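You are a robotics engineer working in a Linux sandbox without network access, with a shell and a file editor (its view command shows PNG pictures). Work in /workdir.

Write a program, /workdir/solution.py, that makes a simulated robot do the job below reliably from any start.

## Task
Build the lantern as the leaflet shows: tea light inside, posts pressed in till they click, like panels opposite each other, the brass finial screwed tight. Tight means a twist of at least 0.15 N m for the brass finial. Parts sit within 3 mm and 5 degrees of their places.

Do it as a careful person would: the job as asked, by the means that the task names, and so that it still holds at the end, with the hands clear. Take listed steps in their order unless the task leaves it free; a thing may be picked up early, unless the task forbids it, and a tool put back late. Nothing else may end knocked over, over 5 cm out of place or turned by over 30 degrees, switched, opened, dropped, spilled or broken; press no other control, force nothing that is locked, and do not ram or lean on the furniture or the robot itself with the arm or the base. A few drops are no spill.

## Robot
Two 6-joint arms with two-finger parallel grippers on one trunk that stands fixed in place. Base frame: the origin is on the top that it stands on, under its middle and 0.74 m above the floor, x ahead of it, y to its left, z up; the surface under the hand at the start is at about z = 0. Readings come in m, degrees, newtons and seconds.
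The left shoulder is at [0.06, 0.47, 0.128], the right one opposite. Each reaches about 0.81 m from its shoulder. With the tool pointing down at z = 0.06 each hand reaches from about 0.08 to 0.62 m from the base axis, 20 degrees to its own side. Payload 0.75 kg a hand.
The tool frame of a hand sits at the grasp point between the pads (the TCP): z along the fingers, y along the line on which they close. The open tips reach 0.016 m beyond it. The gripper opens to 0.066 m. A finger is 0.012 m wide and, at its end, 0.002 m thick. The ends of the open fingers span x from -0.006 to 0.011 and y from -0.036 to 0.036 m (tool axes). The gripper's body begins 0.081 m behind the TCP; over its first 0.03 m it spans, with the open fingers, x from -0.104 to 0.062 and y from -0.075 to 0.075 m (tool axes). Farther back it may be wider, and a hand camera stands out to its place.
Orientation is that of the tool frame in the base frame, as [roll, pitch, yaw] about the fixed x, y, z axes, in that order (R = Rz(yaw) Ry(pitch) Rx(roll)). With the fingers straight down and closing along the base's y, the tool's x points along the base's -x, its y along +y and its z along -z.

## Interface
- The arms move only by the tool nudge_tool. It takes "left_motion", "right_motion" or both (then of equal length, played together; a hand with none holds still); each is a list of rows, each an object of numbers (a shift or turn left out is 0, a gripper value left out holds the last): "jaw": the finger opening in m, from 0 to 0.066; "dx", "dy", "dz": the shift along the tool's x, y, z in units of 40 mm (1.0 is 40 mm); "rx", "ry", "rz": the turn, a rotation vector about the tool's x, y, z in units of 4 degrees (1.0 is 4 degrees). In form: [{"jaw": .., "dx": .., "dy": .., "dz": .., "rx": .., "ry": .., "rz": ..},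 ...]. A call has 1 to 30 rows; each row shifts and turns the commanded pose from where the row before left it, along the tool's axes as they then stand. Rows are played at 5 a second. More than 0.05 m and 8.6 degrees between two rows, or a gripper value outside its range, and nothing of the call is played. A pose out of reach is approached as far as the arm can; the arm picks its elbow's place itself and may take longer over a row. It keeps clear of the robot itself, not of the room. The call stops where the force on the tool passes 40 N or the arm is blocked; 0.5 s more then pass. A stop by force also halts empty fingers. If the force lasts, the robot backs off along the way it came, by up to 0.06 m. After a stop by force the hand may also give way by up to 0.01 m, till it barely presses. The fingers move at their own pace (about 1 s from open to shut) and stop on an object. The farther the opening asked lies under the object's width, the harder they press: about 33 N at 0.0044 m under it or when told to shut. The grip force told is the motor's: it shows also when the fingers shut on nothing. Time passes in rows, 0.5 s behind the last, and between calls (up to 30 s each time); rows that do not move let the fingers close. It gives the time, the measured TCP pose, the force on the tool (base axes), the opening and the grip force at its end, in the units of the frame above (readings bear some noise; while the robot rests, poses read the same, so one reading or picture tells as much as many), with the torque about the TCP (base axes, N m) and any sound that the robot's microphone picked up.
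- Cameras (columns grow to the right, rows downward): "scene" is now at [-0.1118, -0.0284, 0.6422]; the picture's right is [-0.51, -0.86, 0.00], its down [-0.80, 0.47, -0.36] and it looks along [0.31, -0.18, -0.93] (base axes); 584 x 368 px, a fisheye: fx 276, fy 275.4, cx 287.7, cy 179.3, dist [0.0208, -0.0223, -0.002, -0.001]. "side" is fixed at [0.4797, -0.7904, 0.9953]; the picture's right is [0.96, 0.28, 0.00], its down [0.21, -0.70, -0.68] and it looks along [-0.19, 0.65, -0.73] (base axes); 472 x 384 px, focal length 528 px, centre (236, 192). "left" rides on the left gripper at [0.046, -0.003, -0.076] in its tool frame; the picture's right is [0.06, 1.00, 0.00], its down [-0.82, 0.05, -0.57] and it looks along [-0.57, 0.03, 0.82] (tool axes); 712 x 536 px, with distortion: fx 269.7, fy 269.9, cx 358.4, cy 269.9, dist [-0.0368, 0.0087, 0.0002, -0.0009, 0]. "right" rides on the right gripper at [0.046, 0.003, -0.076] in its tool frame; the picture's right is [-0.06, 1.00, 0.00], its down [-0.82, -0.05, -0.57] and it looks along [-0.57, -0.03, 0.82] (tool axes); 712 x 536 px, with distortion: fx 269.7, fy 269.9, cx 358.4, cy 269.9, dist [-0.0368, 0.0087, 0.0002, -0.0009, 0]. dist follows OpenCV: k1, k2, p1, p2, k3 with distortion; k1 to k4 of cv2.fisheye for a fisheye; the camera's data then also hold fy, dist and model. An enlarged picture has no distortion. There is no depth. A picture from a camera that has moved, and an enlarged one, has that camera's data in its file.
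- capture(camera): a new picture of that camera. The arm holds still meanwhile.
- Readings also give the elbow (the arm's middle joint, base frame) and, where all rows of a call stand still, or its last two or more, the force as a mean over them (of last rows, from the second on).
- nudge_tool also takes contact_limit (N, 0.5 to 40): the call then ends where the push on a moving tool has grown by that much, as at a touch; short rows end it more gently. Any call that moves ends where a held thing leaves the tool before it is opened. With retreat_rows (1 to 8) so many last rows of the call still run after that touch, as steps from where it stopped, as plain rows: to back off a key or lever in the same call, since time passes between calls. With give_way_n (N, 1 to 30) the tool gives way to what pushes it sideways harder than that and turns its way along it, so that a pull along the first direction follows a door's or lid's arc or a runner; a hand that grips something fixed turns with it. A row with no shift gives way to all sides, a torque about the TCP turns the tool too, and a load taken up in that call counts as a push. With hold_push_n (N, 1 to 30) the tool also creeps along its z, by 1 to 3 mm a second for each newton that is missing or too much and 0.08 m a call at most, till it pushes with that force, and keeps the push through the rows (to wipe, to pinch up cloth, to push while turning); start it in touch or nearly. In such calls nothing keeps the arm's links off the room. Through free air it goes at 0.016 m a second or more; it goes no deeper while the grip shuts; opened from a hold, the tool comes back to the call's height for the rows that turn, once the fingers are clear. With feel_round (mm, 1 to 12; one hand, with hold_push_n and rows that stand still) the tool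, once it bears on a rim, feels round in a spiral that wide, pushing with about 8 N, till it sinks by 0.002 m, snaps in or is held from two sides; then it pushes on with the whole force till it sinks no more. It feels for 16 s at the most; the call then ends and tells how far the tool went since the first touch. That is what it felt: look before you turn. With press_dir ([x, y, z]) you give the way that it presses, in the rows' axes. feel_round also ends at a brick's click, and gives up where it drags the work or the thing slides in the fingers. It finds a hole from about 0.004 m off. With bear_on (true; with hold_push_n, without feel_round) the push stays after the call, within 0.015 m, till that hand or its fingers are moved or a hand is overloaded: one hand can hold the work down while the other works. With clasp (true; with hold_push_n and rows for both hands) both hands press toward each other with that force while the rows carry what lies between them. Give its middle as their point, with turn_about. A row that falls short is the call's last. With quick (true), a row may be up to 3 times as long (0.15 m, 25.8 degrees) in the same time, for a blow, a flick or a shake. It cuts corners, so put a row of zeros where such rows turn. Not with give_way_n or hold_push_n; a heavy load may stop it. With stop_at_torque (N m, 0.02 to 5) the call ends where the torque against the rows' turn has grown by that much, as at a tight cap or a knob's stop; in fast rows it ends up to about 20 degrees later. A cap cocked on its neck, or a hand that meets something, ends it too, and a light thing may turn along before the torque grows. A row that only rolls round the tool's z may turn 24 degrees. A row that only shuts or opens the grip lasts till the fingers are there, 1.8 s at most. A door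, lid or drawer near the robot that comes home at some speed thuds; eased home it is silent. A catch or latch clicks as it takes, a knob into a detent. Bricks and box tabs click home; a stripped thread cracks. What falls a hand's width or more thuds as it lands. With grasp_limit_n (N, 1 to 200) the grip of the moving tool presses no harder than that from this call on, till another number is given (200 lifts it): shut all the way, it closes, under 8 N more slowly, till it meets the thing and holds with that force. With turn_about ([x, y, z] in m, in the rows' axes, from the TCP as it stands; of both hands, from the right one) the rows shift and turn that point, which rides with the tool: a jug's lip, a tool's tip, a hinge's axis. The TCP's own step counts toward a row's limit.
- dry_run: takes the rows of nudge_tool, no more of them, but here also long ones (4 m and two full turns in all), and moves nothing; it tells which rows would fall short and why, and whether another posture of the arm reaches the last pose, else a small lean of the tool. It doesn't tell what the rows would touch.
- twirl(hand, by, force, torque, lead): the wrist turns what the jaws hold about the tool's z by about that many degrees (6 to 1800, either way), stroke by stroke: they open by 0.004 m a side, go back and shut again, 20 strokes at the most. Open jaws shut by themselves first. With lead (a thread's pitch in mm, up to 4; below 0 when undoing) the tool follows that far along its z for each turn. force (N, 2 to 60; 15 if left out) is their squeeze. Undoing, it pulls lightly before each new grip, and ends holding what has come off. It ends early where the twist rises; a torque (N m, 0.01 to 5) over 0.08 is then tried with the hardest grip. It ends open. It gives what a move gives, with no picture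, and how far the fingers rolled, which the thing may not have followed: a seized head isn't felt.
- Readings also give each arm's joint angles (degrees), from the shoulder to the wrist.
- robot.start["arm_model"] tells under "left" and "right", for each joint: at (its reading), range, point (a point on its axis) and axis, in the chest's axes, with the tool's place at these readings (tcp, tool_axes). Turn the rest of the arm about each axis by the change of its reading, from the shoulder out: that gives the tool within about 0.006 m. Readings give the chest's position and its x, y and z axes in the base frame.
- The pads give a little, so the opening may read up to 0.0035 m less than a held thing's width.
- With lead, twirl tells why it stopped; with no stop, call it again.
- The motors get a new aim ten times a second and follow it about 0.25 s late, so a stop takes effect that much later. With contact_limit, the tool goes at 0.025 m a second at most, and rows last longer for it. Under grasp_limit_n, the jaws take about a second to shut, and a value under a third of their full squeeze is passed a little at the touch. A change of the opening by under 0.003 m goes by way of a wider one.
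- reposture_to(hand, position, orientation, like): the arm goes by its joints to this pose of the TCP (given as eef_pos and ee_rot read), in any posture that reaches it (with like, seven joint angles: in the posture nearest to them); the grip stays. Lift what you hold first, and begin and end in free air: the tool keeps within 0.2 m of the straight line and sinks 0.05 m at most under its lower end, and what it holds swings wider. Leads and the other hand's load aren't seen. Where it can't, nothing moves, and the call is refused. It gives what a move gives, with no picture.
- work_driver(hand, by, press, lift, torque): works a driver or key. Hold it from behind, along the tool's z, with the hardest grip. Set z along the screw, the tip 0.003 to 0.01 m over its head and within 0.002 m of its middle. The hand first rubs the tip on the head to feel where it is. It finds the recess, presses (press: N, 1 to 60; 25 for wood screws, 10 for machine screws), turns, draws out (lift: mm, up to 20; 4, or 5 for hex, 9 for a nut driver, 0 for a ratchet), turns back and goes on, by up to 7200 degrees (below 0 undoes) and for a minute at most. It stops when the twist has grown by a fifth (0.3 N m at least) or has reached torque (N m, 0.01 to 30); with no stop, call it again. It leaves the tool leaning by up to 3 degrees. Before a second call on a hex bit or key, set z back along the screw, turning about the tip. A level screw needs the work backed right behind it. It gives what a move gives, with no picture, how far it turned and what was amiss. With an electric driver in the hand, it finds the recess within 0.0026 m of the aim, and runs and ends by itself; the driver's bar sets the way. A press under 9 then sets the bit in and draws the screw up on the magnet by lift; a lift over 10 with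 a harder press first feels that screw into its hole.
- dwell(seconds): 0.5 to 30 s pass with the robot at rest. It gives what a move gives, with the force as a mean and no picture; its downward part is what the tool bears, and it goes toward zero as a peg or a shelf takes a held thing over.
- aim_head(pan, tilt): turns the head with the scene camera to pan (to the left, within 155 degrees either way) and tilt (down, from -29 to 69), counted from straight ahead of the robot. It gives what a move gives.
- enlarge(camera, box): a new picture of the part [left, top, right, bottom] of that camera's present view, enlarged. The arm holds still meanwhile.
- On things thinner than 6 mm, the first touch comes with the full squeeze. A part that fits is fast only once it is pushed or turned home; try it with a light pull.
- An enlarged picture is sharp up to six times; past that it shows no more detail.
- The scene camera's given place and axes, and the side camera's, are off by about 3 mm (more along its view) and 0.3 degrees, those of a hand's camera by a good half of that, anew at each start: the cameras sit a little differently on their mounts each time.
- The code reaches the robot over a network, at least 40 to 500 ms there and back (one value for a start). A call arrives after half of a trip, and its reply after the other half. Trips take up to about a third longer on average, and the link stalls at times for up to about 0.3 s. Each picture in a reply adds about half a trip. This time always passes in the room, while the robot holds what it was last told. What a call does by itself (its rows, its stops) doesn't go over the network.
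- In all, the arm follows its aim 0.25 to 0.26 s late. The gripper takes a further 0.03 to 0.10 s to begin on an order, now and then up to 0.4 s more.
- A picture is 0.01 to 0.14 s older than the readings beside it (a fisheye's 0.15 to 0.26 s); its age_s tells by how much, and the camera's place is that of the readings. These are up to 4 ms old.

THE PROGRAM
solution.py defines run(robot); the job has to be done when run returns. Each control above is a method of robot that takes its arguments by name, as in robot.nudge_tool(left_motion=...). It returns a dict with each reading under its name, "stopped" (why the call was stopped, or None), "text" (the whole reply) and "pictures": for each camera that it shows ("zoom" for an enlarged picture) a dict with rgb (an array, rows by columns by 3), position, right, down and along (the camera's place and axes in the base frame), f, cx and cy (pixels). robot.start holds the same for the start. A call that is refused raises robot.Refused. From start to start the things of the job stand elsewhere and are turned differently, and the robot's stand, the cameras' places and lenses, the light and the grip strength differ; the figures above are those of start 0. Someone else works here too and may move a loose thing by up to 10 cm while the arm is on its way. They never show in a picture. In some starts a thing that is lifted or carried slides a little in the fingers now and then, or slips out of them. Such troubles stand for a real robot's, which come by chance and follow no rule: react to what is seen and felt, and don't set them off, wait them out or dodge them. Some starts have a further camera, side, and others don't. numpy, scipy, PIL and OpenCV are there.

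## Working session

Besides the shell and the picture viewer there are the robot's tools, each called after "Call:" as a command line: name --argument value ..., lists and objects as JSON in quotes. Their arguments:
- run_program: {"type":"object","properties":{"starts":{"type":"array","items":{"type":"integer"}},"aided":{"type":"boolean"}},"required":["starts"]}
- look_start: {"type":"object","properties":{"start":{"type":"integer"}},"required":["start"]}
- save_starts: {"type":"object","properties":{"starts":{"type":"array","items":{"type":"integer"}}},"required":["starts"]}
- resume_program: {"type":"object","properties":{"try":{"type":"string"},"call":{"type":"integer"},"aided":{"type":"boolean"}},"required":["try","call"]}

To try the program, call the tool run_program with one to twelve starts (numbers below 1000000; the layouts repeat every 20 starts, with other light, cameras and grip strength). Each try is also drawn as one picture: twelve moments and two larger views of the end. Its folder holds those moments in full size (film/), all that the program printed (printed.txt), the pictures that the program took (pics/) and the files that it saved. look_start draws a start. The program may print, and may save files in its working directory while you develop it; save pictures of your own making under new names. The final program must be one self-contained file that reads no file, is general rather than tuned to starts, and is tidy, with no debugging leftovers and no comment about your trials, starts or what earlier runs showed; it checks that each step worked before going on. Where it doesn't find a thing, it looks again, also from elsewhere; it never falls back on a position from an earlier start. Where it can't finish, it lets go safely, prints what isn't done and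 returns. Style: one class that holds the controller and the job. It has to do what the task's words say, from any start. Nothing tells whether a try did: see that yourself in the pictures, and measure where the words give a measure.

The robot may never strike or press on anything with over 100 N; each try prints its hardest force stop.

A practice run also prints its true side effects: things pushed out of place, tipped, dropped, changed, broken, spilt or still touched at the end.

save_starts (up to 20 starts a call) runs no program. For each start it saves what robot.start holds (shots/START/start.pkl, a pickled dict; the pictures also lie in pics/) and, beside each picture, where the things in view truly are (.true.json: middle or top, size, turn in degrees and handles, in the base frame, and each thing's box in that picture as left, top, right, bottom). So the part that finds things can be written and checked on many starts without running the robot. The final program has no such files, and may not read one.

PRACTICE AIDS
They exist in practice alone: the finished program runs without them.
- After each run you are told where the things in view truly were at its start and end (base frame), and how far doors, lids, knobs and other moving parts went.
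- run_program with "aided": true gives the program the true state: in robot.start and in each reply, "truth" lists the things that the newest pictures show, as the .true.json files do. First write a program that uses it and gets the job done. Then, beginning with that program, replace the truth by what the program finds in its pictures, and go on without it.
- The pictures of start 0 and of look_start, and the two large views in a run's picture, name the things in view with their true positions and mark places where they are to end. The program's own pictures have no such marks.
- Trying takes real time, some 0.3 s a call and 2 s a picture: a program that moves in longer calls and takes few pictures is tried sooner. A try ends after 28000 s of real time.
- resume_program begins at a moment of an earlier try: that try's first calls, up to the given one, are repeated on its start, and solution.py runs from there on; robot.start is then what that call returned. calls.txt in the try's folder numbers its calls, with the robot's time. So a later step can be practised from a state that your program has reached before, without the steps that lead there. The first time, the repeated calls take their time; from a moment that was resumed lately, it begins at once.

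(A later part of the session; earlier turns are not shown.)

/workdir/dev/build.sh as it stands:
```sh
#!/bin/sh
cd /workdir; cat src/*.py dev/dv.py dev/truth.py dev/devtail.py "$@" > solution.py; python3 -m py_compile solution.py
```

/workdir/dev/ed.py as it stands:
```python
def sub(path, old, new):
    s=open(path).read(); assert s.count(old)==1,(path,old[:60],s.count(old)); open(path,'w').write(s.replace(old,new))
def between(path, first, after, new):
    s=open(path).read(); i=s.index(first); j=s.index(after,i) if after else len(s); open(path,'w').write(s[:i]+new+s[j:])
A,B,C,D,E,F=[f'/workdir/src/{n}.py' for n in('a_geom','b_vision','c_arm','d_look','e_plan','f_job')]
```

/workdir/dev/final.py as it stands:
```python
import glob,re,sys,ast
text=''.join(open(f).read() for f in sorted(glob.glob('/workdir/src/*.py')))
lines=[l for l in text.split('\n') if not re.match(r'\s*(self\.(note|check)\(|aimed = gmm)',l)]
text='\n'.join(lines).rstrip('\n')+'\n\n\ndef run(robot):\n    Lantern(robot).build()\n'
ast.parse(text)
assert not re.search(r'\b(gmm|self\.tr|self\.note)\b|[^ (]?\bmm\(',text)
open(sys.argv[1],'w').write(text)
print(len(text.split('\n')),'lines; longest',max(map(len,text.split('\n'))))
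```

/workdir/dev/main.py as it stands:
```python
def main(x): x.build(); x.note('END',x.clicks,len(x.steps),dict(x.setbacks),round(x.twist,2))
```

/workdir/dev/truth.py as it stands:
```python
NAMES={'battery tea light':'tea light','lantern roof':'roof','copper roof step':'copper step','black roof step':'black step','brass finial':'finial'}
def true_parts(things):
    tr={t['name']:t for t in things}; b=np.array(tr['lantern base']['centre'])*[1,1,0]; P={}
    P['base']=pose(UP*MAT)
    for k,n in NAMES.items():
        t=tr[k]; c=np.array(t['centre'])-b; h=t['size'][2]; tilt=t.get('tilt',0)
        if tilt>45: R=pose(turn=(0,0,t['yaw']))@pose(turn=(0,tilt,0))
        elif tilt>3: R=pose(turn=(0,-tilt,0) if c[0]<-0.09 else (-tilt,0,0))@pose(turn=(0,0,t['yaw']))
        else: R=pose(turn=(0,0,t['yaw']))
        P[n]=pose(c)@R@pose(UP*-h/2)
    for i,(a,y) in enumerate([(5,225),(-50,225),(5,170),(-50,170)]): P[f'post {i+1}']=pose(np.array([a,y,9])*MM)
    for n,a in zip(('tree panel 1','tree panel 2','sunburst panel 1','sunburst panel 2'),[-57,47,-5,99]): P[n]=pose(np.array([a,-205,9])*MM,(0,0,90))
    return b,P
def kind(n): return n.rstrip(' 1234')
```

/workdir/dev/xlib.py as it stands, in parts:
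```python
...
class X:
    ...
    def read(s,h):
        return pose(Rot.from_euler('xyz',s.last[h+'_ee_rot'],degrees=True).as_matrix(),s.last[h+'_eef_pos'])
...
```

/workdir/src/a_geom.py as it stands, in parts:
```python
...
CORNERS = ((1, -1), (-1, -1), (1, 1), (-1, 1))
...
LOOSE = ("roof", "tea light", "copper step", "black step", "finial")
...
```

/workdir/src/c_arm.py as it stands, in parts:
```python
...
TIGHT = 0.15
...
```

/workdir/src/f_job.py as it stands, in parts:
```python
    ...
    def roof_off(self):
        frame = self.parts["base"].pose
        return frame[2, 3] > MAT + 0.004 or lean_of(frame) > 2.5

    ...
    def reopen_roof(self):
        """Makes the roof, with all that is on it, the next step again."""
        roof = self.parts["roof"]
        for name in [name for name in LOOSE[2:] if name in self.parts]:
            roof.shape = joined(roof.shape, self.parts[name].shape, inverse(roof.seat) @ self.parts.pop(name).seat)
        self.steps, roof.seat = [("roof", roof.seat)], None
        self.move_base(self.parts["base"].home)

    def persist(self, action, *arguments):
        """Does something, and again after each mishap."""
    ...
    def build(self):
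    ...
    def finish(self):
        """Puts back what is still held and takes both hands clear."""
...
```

```bash
cd /workdir; for s in 600 603 609 612 617; do echo == $s; sed 's/  */ /g; s/\[ /[/g' runs/036_start$s/notes.txt | awk '/BUILT/{exit} {print}' | grep -E "\] turn |TIGHTEN" | tail -12 | cut -c1-210; done
```

```text
== 600
[562 1232s] turn 2120 [-0.1 0.5 24.7] 0.0223 [-1.8, -5.4, 1.8] [0.11, -0.13, 0.14] 
[563 1233s] turn 2130 [-0.2 0.5 24.6] 0.0223 [2.9, 6.8, 10.7] [-0.25, 0.01, 0.14] 
[564 1234s] turn 2140 [-0.2 0.4 24.6] 0.0223 [5.3, 7.2, 10.8] [-0.22, -0.03, 0.09] 
[565 1236s] turn 2150 [-0.2 0.2 24.5] 0.0223 [-0.5, -4.2, 3.5] [0.06, -0.12, 0.15] 
[566 1237s] turn 2160 [-0.3 0.1 24.5] 0.0223 [-4.6, -8.2, 0.6] [0.1, -0.21, 0.15] 
[567 1238s] turn 2170 [-0.2 0. 24.5] 0.0223 [-1.5, -5.3, 2.3] [0.08, -0.15, 0.25] 
[569 1240s] turn 2174 [-0.2 0. 24.6] 0.0223 [-1.5, -4.3, 2.0] [0.09, -0.18, 0.24] [([264, -45, 200], 66), ([264, -45, 165], 89), ([265, -45, 20], -90)]
[571 1241s] turn 2178 [-0.1 0.6 24.5] 0.0223 [1.4, 2.1, 5.7] [0.02, -0.12, 0.3] [([264, -45, 200], 63), ([264, -45, 165], 88), ([265, -45, 20], -90)]
[573 1243s] turn 2182 [-0.4 0.7 24.5] 0.0222 [1.4, 2.6, 6.1] [-0.01, -0.11, 0.29] [([264, -45, 200], 61), ([264, -45, 165], 88), ([265, -45, 20], -90)]
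[575 1245s] turn 2186 [-0.7 0.9 24.5] 0.0219 [2.0, 2.8, 7.3] [-0.04, -0.11, 0.34] [([264, -45, 200], 59), ([264, -45, 165], 88), ([265, -45, 20], -90)]
[577 1247s] turn 2190 [-0.7 0.9 24.5] 0.0219 [0.2, -1.0, 4.4] [0.04, -0.15, 0.4] [([264, -45, 200], 55), ([264, -45, 165], 88), ([265, -45, 20], -90)]
[578 1247s] TIGHTEN 0.13 [0. -0.02 0.01 0.01 -0.04 0.02 0.02 0.12 0.11 0.17 0.16 0.21 0.27] 0.24 [([264, -45, 200], 55), ([264, -45, 165], 88), ([265, -45, 20], -90)]
== 603
[549 1187s] turn 2160 [-0.8 -0.4 24.4] 0.0231 [1.0, -0.2, 2.0] [-0.03, -0.15, 0.19] 
[551 1188s] turn 2164 [-0.4 -0.2 24.3] 0.0231 [2.7, 4.1, 5.1] [0.04, 0.06, 0.2] [([264, -47, 200], -19), ([264, -47, 165], -1), ([265, -45, 20], -90)]
[553 1190s] turn 2168 [-0.8 -0.4 24.3] 0.0231 [-0.1, 0.5, 2.5] [-0.05, -0.11, 0.16] [([264, -46, 200], -23), ([264, -46, 165], -1), ([265, -45, 20], -90)]
[555 1193s] turn 2178 [-1. -0.4 24.3] 0.0231 [1.9, 3.4, 4.9] [-0.03, -0.13, 0.24] 
[557 1195s] turn 2182 [-0.9 -0.6 24.2] 0.0229 [4.9, 6.9, 7.7] [-0.16, 0.2, 0.18] [([264, -46, 200], -33), ([264, -46, 165], -2), ([265, -45, 20], -90)]
[558 1197s] turn 2192 [-0.9 -0.9 24.1] 0.0226 [0.6, 0.4, 0.1] [0.02, -0.12, 0.29] 
[560 1198s] turn 2196 [-0.6 -1. 24.1] 0.0225 [-1.3, -5.1, 1.0] [0.01, 0.03, 0.33] [([264, -46, 200], -39), ([264, -46, 165], -3), ([265, -45, 20], -90)]
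[562 1200s] turn 2200 [-0.9 -1. 24.2] 0.0221 [-2.8, -6.1, -0.9] [0.01, 0.02, 0.36] [([263, -47, 200], -41), ([264, -47, 165], -3), ([265, -45, 20], -90)]
[564 1201s] turn 2204 [-0.7 -1.3 24.3] 0.0221 [-3.5, -9.5, -0.2] [0.15, -0.21, 0.38] [([264, -47, 200], -44), ([264, -47, 165], -3), ([265, -45, 20], -90)]
[566 1203s] turn 2208 [-0.7 -1.2 24.3] 0.0221 [0.9, -0.9, 0.4] [0.01, 0.07, 0.37] [([264, -47, 200], -47), ([264, -47, 165], -3), ([265, -45, 20], -90)]
[568 1205s] turn 2212 [-0.9 -1.1 24.2] 0.0222 [-1.2, -3.5, 0.2] [-0.04, -0.12, 0.39] [([263, -46, 200], -47), ([264, -46, 165], -3), ([265, -45, 20], -90)]
[569 1205s] TIGHTEN 0.16 [0. 0. 0.01 -0.02 -0.03 0. 0.03 0.04 0. 0.08 0.02 0.13 0.17 0.2 0.22 0.21 0.23] 0.22 [([263, -46, 200], -47), ([264, -46, 165], -3), ([265, -45, 20], -90)]
== 609
[567 1126s] turn 2140 [-0.9 1.4 25.8] 0.0221 [-2.2, 6.0, -0.2] [-0.24, -0.16, 0.12] 
[568 1127s] turn 2150 [-0.9 1.4 25.8] 0.0221 [-1.6, 5.4, 0.7] [-0.24, -0.17, 0.17] 
[570 1128s] turn 2154 [-0.9 1.4 25.7] 0.0221 [-4.3, 7.5, -0.3] [-0.27, -0.21, 0.14] [([263, 56, 200], -131), ([263, 56, 165], -91), ([264, 55, 20], -90)]
[571 1129s] turn 2164 [-0.9 1.4 25.7] 0.0221 [-4.5, 8.0, 0.3] [-0.23, -0.12, 0.12] 
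[572 1130s] turn 2174 [-1.1 1. 25.6] 0.0221 [-1.3, 1.4, 1.8] [-0.13, -0.02, 0.23] 
[575 1132s] turn 2178 [-1.1 1.5 25.7] 0.0221 [-4.3, 7.4, -0.5] [-0.2, -0.19, 0.19] [([263, 56, 200], -154), ([263, 56, 165], -92), ([264, 55, 20], -90)]
[577 1133s] turn 2182 [-1.1 1.5 25.7] 0.0221 [-1.8, 3.7, 2.5] [-0.04, -0.06, 0.27] [([263, 56, 200], -158), ([263, 56, 165], -92), ([264, 55, 20], -90)]
[579 1134s] turn 2186 [-1.3 1.6 25.6] 0.0221 [-1.8, 4.7, 1.8] [0.06, -0.03, 0.33] [([263, 57, 200], -161), ([263, 56, 165], -92), ([264, 55, 20], -90)]
[581 1136s] turn 2190 [-1.3 1.6 25.6] 0.0219 [0.2, 2.1, 3.9] [0.14, 0.04, 0.28] [([263, 56, 200], -163), ([263, 56, 165], -92), ([264, 55, 20], -90)]
[583 1137s] turn 2194 [-0.5 1. 25.8] 0.0218 [-0.1, -0.2, 3.5] [-0.14, -0.06, 0.36] [([263, 56, 200], -166), ([263, 56, 165], -92), ([264, 55, 20], -90)]
[585 1138s] turn 2198 [-0.6 0.8 25.8] 0.0218 [-0.4, -0.3, 2.5] [-0.08, -0.04, 0.4] [([263, 56, 200], -169), ([263, 55, 165], -93), ([264, 55, 20], -90)]
[586 1138s] TIGHTEN 0.14 [0. -0.01 -0.04 -0.03 -0.02 0.03 0. -0.02 0.09 0.05 0.13 0.19 0.14 0.22 0.26] 0.24 [([263, 56, 200], -169), ([263, 56, 165], -93), ([264, 55, 20], -90)]
== 612
[530 1117s] turn 2130 [-0.1 0.3 24. ] 0.0223 [2.7, -7.3, 7.9] [0.2, -0.08, 0.12] 
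[531 1119s] turn 2140 [0.2 0.5 23.9] 0.0223 [-0.2, -0.9, 4.7] [-0.16, 0.13, 0.1] 
[532 1120s] turn 2150 [0.1 0.7 24. ] 0.0223 [-0.1, 2.2, 2.1] [0.12, 0.1, 0.12] 
[533 1121s] turn 2160 [-0.1 0.8 23.9] 0.0223 [0.7, -0.4, 2.6] [0.1, 0.13, 0.15] 
[534 1122s] turn 2170 [-0.3 0.9 24.2] 0.0223 [-2.6, 7.1, 0.8] [-0.37, -0.18, 0.14] 
[535 1124s] turn 2180 [-0.2 0.5 24.2] 0.0223 [1.3, -4.3, 5.9] [0.31, 0.12, 0.21] 
[538 1126s] turn 2184 [-0.4 0.7 24.2] 0.0223 [1.4, -3.4, 5.4] [0.24, 0.13, 0.24] [([214, 56, 200], 159), ([214, 56, 165], 178), ([215, 55, 20], -90)]
[540 1127s] turn 2188 [-0.5 0.6 24.2] 0.0223 [-0.1, 0.6, 3.3] [0.17, -0.17, 0.28] [([214, 56, 200], 156), ([214, 56, 165], 178), ([215, 55, 20], -90)]
[542 1129s] turn 2192 [-0.4 0.5 24.2] 0.0223 [2.6, -3.7, 6.7] [0.26, 0.11, 0.3] [([214, 56, 200], 152), ([214, 56, 165], 177), ([215, 55, 20], -90)]
[544 1130s] turn 2196 [-0.4 0.6 24.2] 0.0223 [1.6, -4.4, 5.3] [0.27, 0.14, 0.37] [([214, 56, 200], 148), ([214, 56, 165], 177), ([215, 55, 20], -90)]
[546 1132s] turn 2200 [-0.5 0.7 24.2] 0.0223 [1.1, -5.7, 6.4] [0.24, -0.09, 0.43] [([214, 56, 200], 145), ([214, 56, 165], 177), ([215, 55, 20], -90)]
[547 1132s] TIGHTEN 0.13 [0. -0.02 -0.01 -0.01 -0.03 -0.01 0.02 0.01 0.08 0.11 0.15 0.17 0.24 0.3 ] 0.27 [([214, 56, 200], 145), ([214, 56, 165], 177), ([215, 55, 20], -90)]
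== 617
[593 1100s] turn 2144 [0.4 0. 27.2] 0.0232 [1.9, -3.7, 3.3] [0.08, -0.08, 0.16] 
[595 1100s] turn 2148 [0.4 0. 27.1] 0.0232 [0.3, -0.2, 1.5] [-0.02, -0.08, 0.13] [([266, 6, 200], -94), ([266, 6, 165], 179), ([266, 6, 20], -90)]
[596 1102s] turn 2158 [0.5 -0.1 27. ] 0.0232 [0.4, 0.0, 1.6] [-0.03, -0.04, 0.17] 
[598 1103s] turn 2162 [0.6 -0.1 27. ] 0.0232 [-1.4, -0.2, 1.3] [-0.04, -0.05, 0.19] [([266, 6, 200], -109), ([266, 6, 165], 179), ([266, 6, 20], -90)]
[601 1105s] turn 2166 [0.6 0.3 27. ] 0.0232 [-3.3, 6.7, -0.5] [-0.37, -0.03, 0.15] [([266, 6, 200], -112), ([266, 6, 165], 179), ([266, 6, 20], -90)]
[603 1106s] turn 2170 [0.5 0.6 27.2] 0.0232 [0.7, -5.2, 4.0] [-0.03, 0.04, 0.18] [([266, 6, 200], -116), ([266, 6, 165], 178), ([266, 6, 20], -90)]
[605 1107s] turn 2174 [0.3 1.1 27.3] 0.0232 [-5.3, 12.9, -0.8] [-0.41, -0.09, 0.21] [([266, 7, 200], -120), ([266, 7, 165], 178), ([266, 6, 20], -90)]
[607 1108s] turn 2178 [0.3 1.1 27.4] 0.0232 [-5.7, 11.8, -0.1] [-0.04, -0.05, 0.27] [([266, 7, 200], -124), ([266, 7, 165], 178), ([266, 6, 20], -90)]
[609 1109s] turn 2182 [0.6 0.6 27.2] 0.0232 [3.1, -7.4, 5.5] [0.11, -0.05, 0.29] [([266, 7, 200], -127), ([266, 7, 165], 178), ([266, 6, 20], -90)]
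[611 1110s] turn 2186 [0.6 0.5 27.1] 0.0232 [-0.4, 0.1, 2.2] [0.03, -0.02, 0.38] [([266, 7, 200], -131), ([266, 7, 165], 178), ([266, 6, 20], -90)]
[613 1111s] turn 2190 [0.8 0.2 27.1] 0.0229 [4.1, -7.6, 7.7] [0.1, 0.03, 0.31] [([266, 6, 200], -131), ([266, 6, 165], 178), ([266, 6, 20], -90)]
[614 1111s] TIGHTEN 0.12 [0. 0.02 0.03 0.01 0.02 0.04 0.01 0.05 0.07 0.03 0.06 0.09 0.15 0.17 0.26 0.19] 0.225 [([266, 6, 200], -131), ([266, 6, 165], 178), ([266, 6, 20], -90)]
```

```bash
cd /workdir; ls runs | wc -l; grep -E "MISHAP.*(slipped|missed|has moved)" runs/0[23]*/notes.txt | cut -c1-120 | awk -F: '{print $1": "$2}' | sed 's/runs\///; s/\/notes.txt//' ; grep -l -i "thud" runs/0[23]*/notes.txt; grep -h -i "HEARD" runs/0[23]*/notes.txt | sed 's/.*HEARD//' | sort | uniq -c | sort -rn; grep -h "STOP" runs/0[23]*/notes.txt | sed 's/.*STOP//; s/[0-9.]\+/N/g' | sort | uniq -c | sort -rn | cut -c1-220
```

```text
146
030_start200: [364 684s] MISHAP the finial has moved
030_start200: [373 716s] MISHAP the finial has moved
030_start200: [382 748s] MISHAP the finial has moved
030_start200: [391 780s] MISHAP the finial has moved
030_start200: [400 811s] MISHAP the finial has moved
030_start200: [409 843s] MISHAP the finial has moved
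030_start200: [418 875s] MISHAP the finial has moved
030_start200: [427 907s] MISHAP the finial has moved
030_start200: [436 939s] MISHAP the finial has moved
030_start200: [445 970s] MISHAP the finial has moved
031_start224: [29 78s] MISHAP the roof has moved
031_start234: [65 185s] MISHAP the copper step has moved
031_start234: [77 219s] MISHAP the copper step has moved
031_start234: [89 254s] MISHAP the copper step has moved
031_start234: [101 289s] MISHAP the copper step has moved
031_start234: [113 324s] MISHAP the copper step has moved
031_start234: [125 359s] MISHAP the copper step has moved
031_start234: [137 393s] MISHAP the copper step has moved
031_start234: [149 429s] MISHAP the copper step has moved
031_start234: [161 463s] MISHAP the copper step has moved
031_start234: [173 498s] MISHAP the copper step has moved
031_start234: [185 533s] MISHAP the copper step has moved
031_start234: [197 567s] MISHAP the copper step has moved
031_start234: [209 602s] MISHAP the copper step has moved
031_start234: [221 637s] MISHAP the copper step has moved
031_start234: [233 671s] MISHAP the copper step has moved
031_start234: [245 706s] MISHAP the copper step has moved
031_start234: [257 741s] MISHAP the copper step has moved
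031_start237: [51 127s] MISHAP the copper step has moved
032_start310: [29 87s] MISHAP the tea light has moved
033_start407: [33 108s] MISHAP the tea light has moved
034_start501: [261 517s] MISHAP the fingers missed the panel 1
034_start505: [31 108s] MISHAP the tea light has moved
034_start517: [179 415s] MISHAP the post 4 has moved
034_start517: [195 470s] MISHAP the fingers missed the post 4
034_start517: [223 560s] MISHAP the fingers missed the post 4
034_start517: [250 642s] MISHAP the fingers missed the post 4
034_start517: [276 722s] MISHAP the fingers missed the post 4
034_start517: [301 798s] MISHAP the post 4 has moved
034_start517: [361 998s] MISHAP the post 3 has moved
034_start517: [399 1108s] MISHAP the post 2 has moved
034_start519: [258 486s] MISHAP the roof has moved
035_start615: [32 105s] MISHAP the tea light has moved
036_start611: [429 814s] MISHAP the black step has moved
036_start615: [32 102s] MISHAP the tea light has moved
runs/020_start1/notes.txt
runs/032_start302/notes.txt
   1174  snap
    777  pop
    157  pop, pop
     85  snap, snap
     51  snap, pop
     49  pop, snap
     17  pop, pop, pop
     10  pop, pop, snap
      8  snap, snap, snap
      6  snap, pop, pop
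      5  pop, snap, snap
      5  pop, pop, pop, pop
      3  snap, snap, pop
      2  pop, snap, pop
      1  thud
      1  snap, snap, thud
      1  snap, snap, snap, snap
      1  snap, pop, snap, snap
      1  snap, pop, snap
      1  pop, snap, pop, snap
      1  pop, pop, snap, snap
      1  pop, pop, snap, pop
     68  nudge_tool stopped in row N (left hand): the force on the tool passed its limit at N N (the readings are from after the stop); the commanded pose is now the measured one
     19  nudge_tool stopped in row N (right hand): the force on the tool passed its limit at N N (the readings are from after the stop); the commanded pose is now the measured one
      8  twirl the jaws are shut, and hold nothing
      6  nudge_tool stopped in row N (left hand): the torque grew by the amount asked; the commanded pose is now the measured one
      3  nudge_tool stopped in row N (right hand): the torque grew by the amount asked; the commanded pose is now the measured one
      2  twirl the grip shut on nothing
      2  nudge_tool stopped in row N (right hand): the held thing left the tool; the commanded pose is now the measured one
      2  nudge_tool stopped in row N (left hand): the held thing left the tool; the commanded pose is now the measured one
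      1  twirl the force on the tool changed by as much as was asked; the commanded pose is now the measured one
      1  twirl the arm has no room for the strokes
      1  nudge_tool stopped in row N (right hand): the arm was blocked; the commanded pose is now the measured one
      1  nudge_tool stopped in row N (left hand): the arm was blocked (upper arm on something outside); the commanded pose is now the measured one
```

```bash
cd /workdir; grep -E "left the tool" runs/*/notes.txt | cut -c1-110; grep -c "passed its limit" runs/03*/notes.txt | grep -v ":0"; for r in $(grep -l "left the tool" runs/03*/notes.txt); do echo == $r; sed 's/  */ /g; s/\[ /[/g' $r | grep -B6 -A10 -m1 "left the tool" | cut -c1-150; done
```

```text
runs/030_start200/notes.txt:[784 1362s] STOP nudge_tool stopped in row 4 (right hand): the held thing left the
runs/030_start208/notes.txt:[632 991s] STOP nudge_tool stopped in row 4 (left hand): the held thing left the t
runs/030_start208/notes.txt:[868 1137s] STOP nudge_tool stopped in row 13 (left hand): the held thing left the
runs/036_start611/notes.txt:[723 1219s] STOP nudge_tool stopped in row 6 (right hand): the held thing left the
runs/032_start300/notes.txt:16
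runs/032_start302/notes.txt:2
runs/032_start303/notes.txt:16
runs/032_start306/notes.txt:34
runs/032_start310/notes.txt:28
runs/032_start312/notes.txt:34
runs/032_start315/notes.txt:32
runs/034_start507/notes.txt:4
runs/034_start508/notes.txt:2
runs/034_start510/notes.txt:2
runs/034_start511/notes.txt:2
== runs/030_start200/notes.txt
[771 1354s] twist 0.15 29.3 [-0.11, 0.11, 0.25] [([269, -48, 200], 22), ([269, -48, 165], 75), ([268, -49, 20], -104)]
[773 1354s] twist 0.13 30.9 [-0.15, -0.26, 0.11] [([269, -48, 200], 23), ([269, -48, 164], 76), ([268, -49, 20], -104)]
[775 1355s] twist 0.13 32.4 [0.15, -0.16, 0.26] [([269, -49, 200], 23), ([269, -49, 165], 75), ([268, -49, 20], -104)]
[777 1356s] twist 0.14 33.8 [0.23, 0.09, 0.17] [([270, -49, 200], 23), ([270, -49, 165], 76), ([268, -49, 20], -104)]
[779 1357s] twist 0.16 35.3 [0.18, -0.22, 0.22] [([270, -48, 200], 23), ([270, -48, 165], 76), ([268, -49, 20], -104)]
[781 1358s] twist 0.18 36.7 [-0.04, -0.01, 0.09] [([270, -49, 200], 24), ([270, -49, 165], 76), ([268, -49, 20], -104)]
[784 1362s] STOP nudge_tool stopped in row 4 (right hand): the held thing left the tool; the commanded pose is now the measured one
[785 1362s] turn 2225 [-8.8 -10.4 22.3] 0.0 [0.2, 2.3, 2.2] [-0.12, 0.09, -0.09] [([272, -49, 200], 24), ([272, -49, 165], 76), ([268, -49, 20], -104)
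[787 1363s] twist 0.02 46.2 [-0.06, 0.06, -0.05] [([270, -49, 200], 24), ([270, -49, 164], 76), ([268, -49, 20], -104)]
[789 1364s] twist 0.15 47.1 [0.12, -0.15, 0.12] [([270, -49, 200], 24), ([270, -49, 165], 76), ([268, -49, 20], -104)]
[791 1365s] twist 0.1 48.9 [0.11, 0.01, 0.14] [([270, -49, 200], 24), ([270, -49, 165], 76), ([268, -49, 20], -104)]
[793 1366s] twist 0.21 49.8 [0.16, -0.14, 0.1] [([270, -49, 200], 24), ([270, -49, 164], 76), ([268, -49, 20], -104)]
[795 1366s] twist 0.12 51.5 [0.09, 0.03, 0.14] [([270, -49, 200], 24), ([270, -49, 165], 76), ([268, -49, 20], -104)]
[797 1367s] twist 0.14 52.9 [0.12, -0.12, 0.07] [([270, -49, 200], 24), ([270, -49, 165], 76), ([268, -49, 20], -104)]
[799 1368s] twist 0.12 54.5 [0.06, 0.01, 0.13] [([270, -49, 200], 24), ([270, -49, 165], 76), ([268, -49, 20], -104)]
[801 1369s] twist 0.13 56.0 [0.19, -0.07, 0.11] [([270, -50, 200], 23), ([270, -50, 165], 76), ([268, -49, 20], -104)]
[803 1370s] twist 0.18 57.2 [-0.05, -0.05, 0.12] [([270, -50, 200], 23), ([270, -50, 165], 76), ([268, -49, 20], -104)]
== runs/030_start208/notes.txt
[619 983s] twist 0.18 7.3 [0.14, 0.06, 0.18] [([268, 53, 200], 12), ([268, 53, 165], 175), ([267, 55, 20], -94)]
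[621 984s] twist 0.1 9.1 [0.27, -0.28, 0.17] [([268, 53, 200], 12), ([268, 53, 165], 175), ([267, 55, 20], -94)]
[623 985s] twist 0.21 10.1 [-0.19, -0.16, 0.26] [([268, 53, 200], 11), ([268, 53, 165], 175), ([267, 55, 20], -94)]
[625 986s] twist 0.11 11.8 [0.19, -0.1, 0.24] [([268, 53, 200], 11), ([268, 53, 165], 175), ([267, 55, 20], -94)]
[627 987s] twist 0.08 13.5 [0.2, -0.18, 0.11] [([268, 52, 200], 12), ([268, 52, 165], 176), ([267, 55, 20], -94)]
[629 988s] twist 0.11 14.8 [0.14, 0.02, 0.1] [([268, 52, 200], 12), ([268, 52, 165], 176), ([267, 55, 20], -94)]
[632 991s] STOP nudge_tool stopped in row 4 (left hand): the held thing left the tool; the commanded pose is now the measured one
[633 991s] turn 2216 [0.7 10.6 19.6] 0.0002 [2.9, -2.8, 2.2] [0.03, 0.11, -0.08] [([267, 47, 201], 12), ([267, 48, 166], 176), ([267, 55, 20], -94)]
[635 992s] twist 0.01 24.1 [0.2, -0.02, 0.04] [([267, 49, 201], 12), ([268, 50, 165], 175), ([267, 54, 20], -94)]
[637 993s] twist 0.12 25.1 [0.0, 0.01, 0.14] [([267, 49, 201], 12), ([267, 50, 165], 176), ([267, 54, 20], -94)]
[639 993s] twist 0.05 26.9 [-0.05, -0.06, 0.09] [([267, 49, 201], 12), ([267, 49, 165], 176), ([267, 54, 20], -94)]
[641 994s] twist 0.05 28.4 [0.01, 0.04, 0.1] [([267, 49, 201], 12), ([267, 49, 165], 176), ([267, 54, 20], -94)]
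[643 995s] twist 0.07 29.9 [0.18, -0.05, 0.14] [([268, 49, 201], 12), ([268, 50, 165], 176), ([267, 54, 20], -94)]
[645 996s] twist 0.09 31.3 [0.09, -0.03, 0.13] [([267, 49, 201], 12), ([267, 50, 165], 176), ([267, 54, 20], -94)]
[647 997s] twist 0.1 32.7 [-0.05, -0.07, 0.11] [([267, 49, 201], 12), ([267, 49, 165], 176), ([267, 54, 20], -94)]
[649 998s] twist 0.1 34.2 [0.08, 0.05, 0.14] [([267, 49, 201], 12), ([267, 49, 165], 176), ([267, 54, 20], -94)]
[651 998s] twist 0.1 35.7 [0.07, -0.02, 0.15] [([267, 49, 201], 12), ([267, 50, 165], 175), ([267, 54, 20], -94)]
== runs/036_start611/notes.txt
[716 1208s] fit roof [3.2 -6.4 136.6 0. -0.2 -5.5] d [0. 0. 0. -0. -0. -0.] 0.41 1.0 259 
[717 1210s] near [-0.3 0.5 -2.8] [-0.4 0.1 -0. ]
[718 1212s] near [1. 0.4 -2.9] [-0.1 0.4 -0. ]
[719 1214s] near [0.6 0.6 -0.1] [0. 0.1 -0. ]
[720 1215s] ready [0.1 -0.6 0.7 -0.3 0.1 -0. ]
[721 1216s] grip [1.4 0.6 1.9 0.2 -0.3 -0. ] 0.0229
[723 1219s] STOP nudge_tool stopped in row 6 (right hand): the held thing left the tool; the commanded pose is now the measured one
[724 1219s] TIGHTEN 0.11 [0] 0 [([315, -14, 203], -67), ([315, -12, 168], 175), ([319, -2, 20], -95)]
[726 1220s] STAGE eased [([317, -9, 167], 175)]
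[727 1221s] HEARD snap, snap
[728 1221s] STAGE open [([318, -3, 165], 175)]
[730 1223s] STAGE back [([318, -3, 165], 175)]
[732 1223s] fit roof [3. -6.7 136.8 0.1 -0.2 -4.9] d [-0.2 -0.3 0.2 0. 0. 0.6] 0.39 1.0 621 
[732 1223s] CYCLE 1 [3. -6.7 136.8 0.1 -0.2 -4.9] False
[737 1229s] fit roof [3. -6.7 136.9 0.1 -0.2 -4.9] d [0.1 -0. 0.1 0. -0. -0. ] 0.41 1.0 256 
[738 1232s] near [2. 2. -2.3] [-0.2 -0.3 -0.1]
[739 1233s] near [0.9 0.2 -0.9] [0.2 -0.1 -0.1]
```

```bash
cd /workdir; python3 - <<'E'
exec(open('/workdir/dev/ed.py').read())
between(F,'    def build(self):','    def finish(self):','''    def build(self):
        """Does the whole job, and says how it went."""
        try:
            self.persist(self.survey)
            for name in LOOSE:
                self.persist(self.clear_the_way, name)
            while self.steps:
                self.persist(self.fit_next)
                if not self.steps:
                    self.persist(self.click_posts)
                    if self.roof_off():
                        self.reopen_roof()
        except (Unfinished, self.robot.Refused) as trouble:
            print(f"Stopped: {trouble}.")
        finally:
            self.finish()
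        undone = [f"fitting the {kind}" for kind, _ in self.steps]
        if self.clicks < len(CORNERS):
            undone.append("clicking every post home")
        if self.twist < TIGHT:
            undone.append("tightening the finial")
        if undone:
            print(f"Not done: {', '.join(undone)}.")
        else:
            print(f"The lantern is built, its posts have clicked, and its finial took {self.twist:.2f} N m.")

''')
E
sh dev/build.sh dev/main.py; cat dev/mock.py | head -120
```

```text
"""Kinematic smoke test: python3 dev/mock.py START [fault] (uses solution.py with perfect senses)"""
import sys,os,pickle,json,glob
exec(open('/workdir/solution.py').read())
s=int(sys.argv[1]); FAULT=float(sys.argv[2]) if len(sys.argv)>2 else 0; d=pickle.load(open(f'/workdir/shots/{s}/start.pkl','rb'))
TH=[t for f in glob.glob(f'/workdir/shots/{s}/pics/*.true.json') for t in json.load(open(f))['things']]
B,TRUE=true_parts(TH)
if lean_of(TRUE['finial'])>45: TRUE['finial']=resting(SHAPES['finial'],carry(TRUE['finial'],UP*0.018)+[0.0099,0,0],{7:184,16:171}[s],116)
for i,n in enumerate(('tree panel 1','sunburst panel 1','tree panel 2','sunburst panel 2')): TRUE[f'panel {i+1}']=TRUE.pop(n)
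os.makedirs(f'/tmp/mock/{s}',exist_ok=True); os.chdir(f'/tmp/mock/{s}'); open('notes.txt','w')
FRICTION*=0; rng=np.random.default_rng(int(sys.argv[3]) if len(sys.argv)>3 else 0)
class Rob:
    start=d
    class Refused(Exception): pass
    def __init__(s): s.r={k:v for k,v in d.items() if k!='pictures'}; s.T={}; s.held={}; s.spin=0
    def reply(s,stopped=None,**k): s.r['clock']+=1; return dict(s.r,stopped=stopped,text='',pictures={},**k)
    def nudge_tool(s,**kw):
        stopped=None; heard=''
        for h in HANDS:
            T=s.T.get(h,X.read_pose(h)); rows=kw.get(h+'_motion',[]); assert len(rows)<=30
            for row in rows:
                v=np.array([row.get(k,0) for k in('dx','dy','dz','rx','ry','rz')]); assert np.linalg.norm(v[:3])*0.04<0.05 and (np.linalg.norm(v[3:])*4<8.6 or (abs(v[5])*4<24 and not v[:5].any()))
                T=T@pose(v[:3]*0.04,v[3:]*4)
                if 'jaw' in row:
                    assert 0<=row['jaw']<=0.066; s.r[h+'_width']=row['jaw']
                    if h in s.held and row['jaw']>0:
                        n,_=s.held.pop(h); p=TRUE[n]
                        if n=='finial' and s.spin: TRUE[n]=X.seat()
                        elif 5<lean_of(p)<45: TRUE[n]=resting(SHAPES[n],p[:3,3],yaw_of(p),0)
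                    if row['jaw']==0 and len(rows)==1:
                        n=min([n for n in TRUE if n in X.parts and (X.parts[n].seat is None or (n=='finial' and np.linalg.norm((TRUE[n]-X.stand@T)[:3,3])<0.03))] or [None],key=lambda n:n and np.linalg.norm((TRUE[n]-X.stand@T)[:2,3]))
                        if n: s.r[h+'_width']=X.parts[n].shape.width; s.held[h]=(n,inverse(X.stand@T)@TRUE[n])
                if h in s.held:
                    n,H=s.held[h]; TRUE[n]=X.stand@T@H
                if h in s.held and s.held[h][0]=='finial' and list(row)==['rz']:
                    s.spin+=v[5]*4; s.r[h+'_wrist_torque']=[0,0,0.14+np.clip((s.spin-2200)*0.0095,0,0.25)+rng.normal()*0.025]
            if h in s.held and len(rows)>8 and not s.spin and rng.random()<FAULT and 'panel' not in s.held[h][0]:
                n,_=s.held.pop(h); s.r[h+'_width']=0; stopped='slipped'; f=X.parts[n].shape
                TRUE[n]=resting(f,X.free_spots(n,X.fixtures()+X.part_solids([n]))[rng.integers(3)],rng.random()*360,f.lies[0] if f.lies else 0)
            s.T[h]=T; s.r[h+'_eef_pos']=T[:3,3].tolist(); s.r[h+'_ee_rot']=Rotation.from_matrix(T[:3,:3]).as_euler('xyz',degrees=True).tolist()
        return s.reply(stopped)
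    def capture(s,**kw): return s.reply()
class M(Dev):
    def find_board(x): x.stand=pose(-B)
    def look(x,camera,target,span):
        if camera!='scene': x.arms[camera].sightings.append(0)
        return SimpleNamespace(camera=camera,located=True,lens=np.eye(4))
    def measure(x,name,guess,spread,views):
        c=x.parts[name].shape.middle; ok=np.linalg.norm(carry(guess,c)-carry(TRUE[name],c))<0.012
        g=guess.copy()
        if ok and name!='base': g[:3,3]=TRUE[name][:3,3]
        return SimpleNamespace(pose=g,match=0.4*ok,points=300,share=0.9*ok,there=ok)
    def search(x,name,views): return SimpleNamespace(pose=TRUE[name].copy(),match=0.4,points=300,share=0.9,there=True)
    def sort_panels(x,views): x.parts['panel 2'].kind=x.parts['panel 4'].kind='sunburst panel'
    def check(x,tag): pass
    def note(x,*a):
        Dev.note(x,*a)
        if a[0]=='FORCED': TRUE['roof']=pose((0.004,0.005,0.009))@TRUE['roof']
    def press_corner(x,*a): Dev.press_corner(x,*a); x.clicks=min(4,x.clicks+1)
    def bear_down(x,h,forces=(0,),drive=0,point=PAD): Dev.bear_down(x,h,[0]*len(forces),drive,point)
X=M(Rob()); main(X); print(s,'calls',Dev.count,'left',len(X.steps),'real',round(time.time()-Dev.t0),dict(X.setbacks))
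```

```bash
cd /workdir; export OMP_NUM_THREADS=1; (for s in 0 2 4 5 7 9 11; do timeout 200 python3 dev/mock.py $s 0.08 $s 2>&1 | tail -2 | cut -c1-220; done > /tmp/m1.txt) & (for s in 12 13 14 15 16 18 19; do timeout 200 python3 dev/mock.py $s 0.08 $s 2>&1 | tail -2 | cut -c1-220; done > /tmp/m2.txt); wait; cat /tmp/m1.txt /tmp/m2.txt
```

```text
The lantern is built, its posts have clicked, and its finial took 0.24 N m.
0 calls 395 left 0 real 9 {'mishaps': 2, ('post 3', 'right', 0): 1, ('copper step', 'right', 0): 1, 'slips': np.int64(0)}
The lantern is built, its posts have clicked, and its finial took 0.25 N m.
2 calls 383 left 0 real 9 {'slips': np.int64(0)}
The lantern is built, its posts have clicked, and its finial took 0.23 N m.
4 calls 388 left 0 real 9 {'slips': np.int64(0)}
The lantern is built, its posts have clicked, and its finial took 0.23 N m.
5 calls 523 left 0 real 23 {'mishaps': 5, ('post 3', 'left', 1): 1, ('post 3', 'left', 2): 1, 'shifts': 6, ('finial', 'left', 0): 2, ('finial', 'right', 8): 1, 'slips': np.int64(0)}
The lantern is built, its posts have clicked, and its finial took 0.23 N m.
7 calls 399 left 0 real 11 {'shifts': 1, 'slips': np.int64(0)}
The lantern is built, its posts have clicked, and its finial took 0.24 N m.
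9 calls 397 left 0 real 11 {'mishaps': 1, ('black step', 'left', 0): 1, 'shifts': 1, 'slips': np.int64(0)}
                      ~~~~~~~~~~~~~~~~~~~~~~~~~~~~~~~~~~~~~~~~~~~~~~~^^^^^^^^^^^^^^^^^
IndexError: list index out of range
The lantern is built, its posts have clicked, and its finial took 0.24 N m.
12 calls 391 left 0 real 9 {'mishaps': 1, ('copper step', 'right', 0): 1, 'slips': np.int64(1)}
The lantern is built, its posts have clicked, and its finial took 0.25 N m.
13 calls 403 left 0 real 10 {'mishaps': 2, ('post 3', 'left', 1): 2, 'slips': np.int64(1)}
The lantern is built, its posts have clicked, and its finial took 0.25 N m.
14 calls 397 left 0 real 11 {'mishaps': 1, ('black step', 'left', 1): 1, 'shifts': 1, 'slips': np.int64(0)}
The lantern is built, its posts have clicked, and its finial took 0.24 N m.
15 calls 424 left 0 real 10 {'mishaps': 2, ('post 4', 'left', 1): 1, 'shifts': 1, ('copper step', 'left', 0): 1, 'slips': np.int64(0)}
                      ~~~~~~~~~~~~~~~~~~~~~~~~~~~~~~~~~~~~~~~~~~~~~~~^^^^^^^^^^^^^^^^^
IndexError: list index out of range
The lantern is built, its posts have clicked, and its finial took 0.27 N m.
18 calls 391 left 0 real 11 {'slips': np.int64(1)}
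The lantern is built, its posts have clicked, and its finial took 0.24 N m.
19 calls 398 left 0 real 11 {'mishaps': 1, ('post 4', 'left', 1): 1, 'shifts': 1, 'slips': np.int64(0)}
```

```bash
cd /workdir; python3 dev/final.py solution.py; python3 -c "import solution"; cp solution.py dev/final_v1.py; tail -50 solution.py
```

```text
1966 lines; longest 120
                return action(*arguments)
            except Mishap as mishap:
                troubled = True
                self.setbacks["mishaps"] += 1
                if self.setbacks["mishaps"] > 16:
                    raise Unfinished(str(mishap)) from mishap

    def build(self):
        """Does the whole job, and says how it went."""
        try:
            self.persist(self.survey)
            for name in LOOSE:
                self.persist(self.clear_the_way, name)
            while self.steps:
                self.persist(self.fit_next)
                if not self.steps:
                    self.persist(self.click_posts)
                    if self.roof_off():
                        self.reopen_roof()
        except (Unfinished, self.robot.Refused) as trouble:
            print(f"Stopped: {trouble}.")
        finally:
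            self.finish()
        undone = [f"fitting the {kind}" for kind, _ in self.steps]
        if self.clicks < len(CORNERS):
            undone.append("clicking every post home")
        if self.twist < TIGHT:
            undone.append("tightening the finial")
        if undone:
            print(f"Not done: {', '.join(undone)}.")
        else:
            print(f"The lantern is built, its posts have clicked, and its finial took {self.twist:.2f} N m.")

    def finish(self):
        """Puts back what is still held and takes both hands clear."""
        plan = self.plan_in_hand
        for hand in HANDS:
            try:
                if self.arms[hand].held and self.holding(hand) and plan.turned is None:
                    plan.goal = plan.start
                    self.set_down(plan)
                elif self.arms[hand].held:
                    self.let_go(hand)
                self.park(hand)
            except (Unfinished, Mishap, self.robot.Refused) as trouble:
                print(f"The {hand} hand is not parked: {trouble}.")


def run(robot):
    Lantern(robot).build()
```

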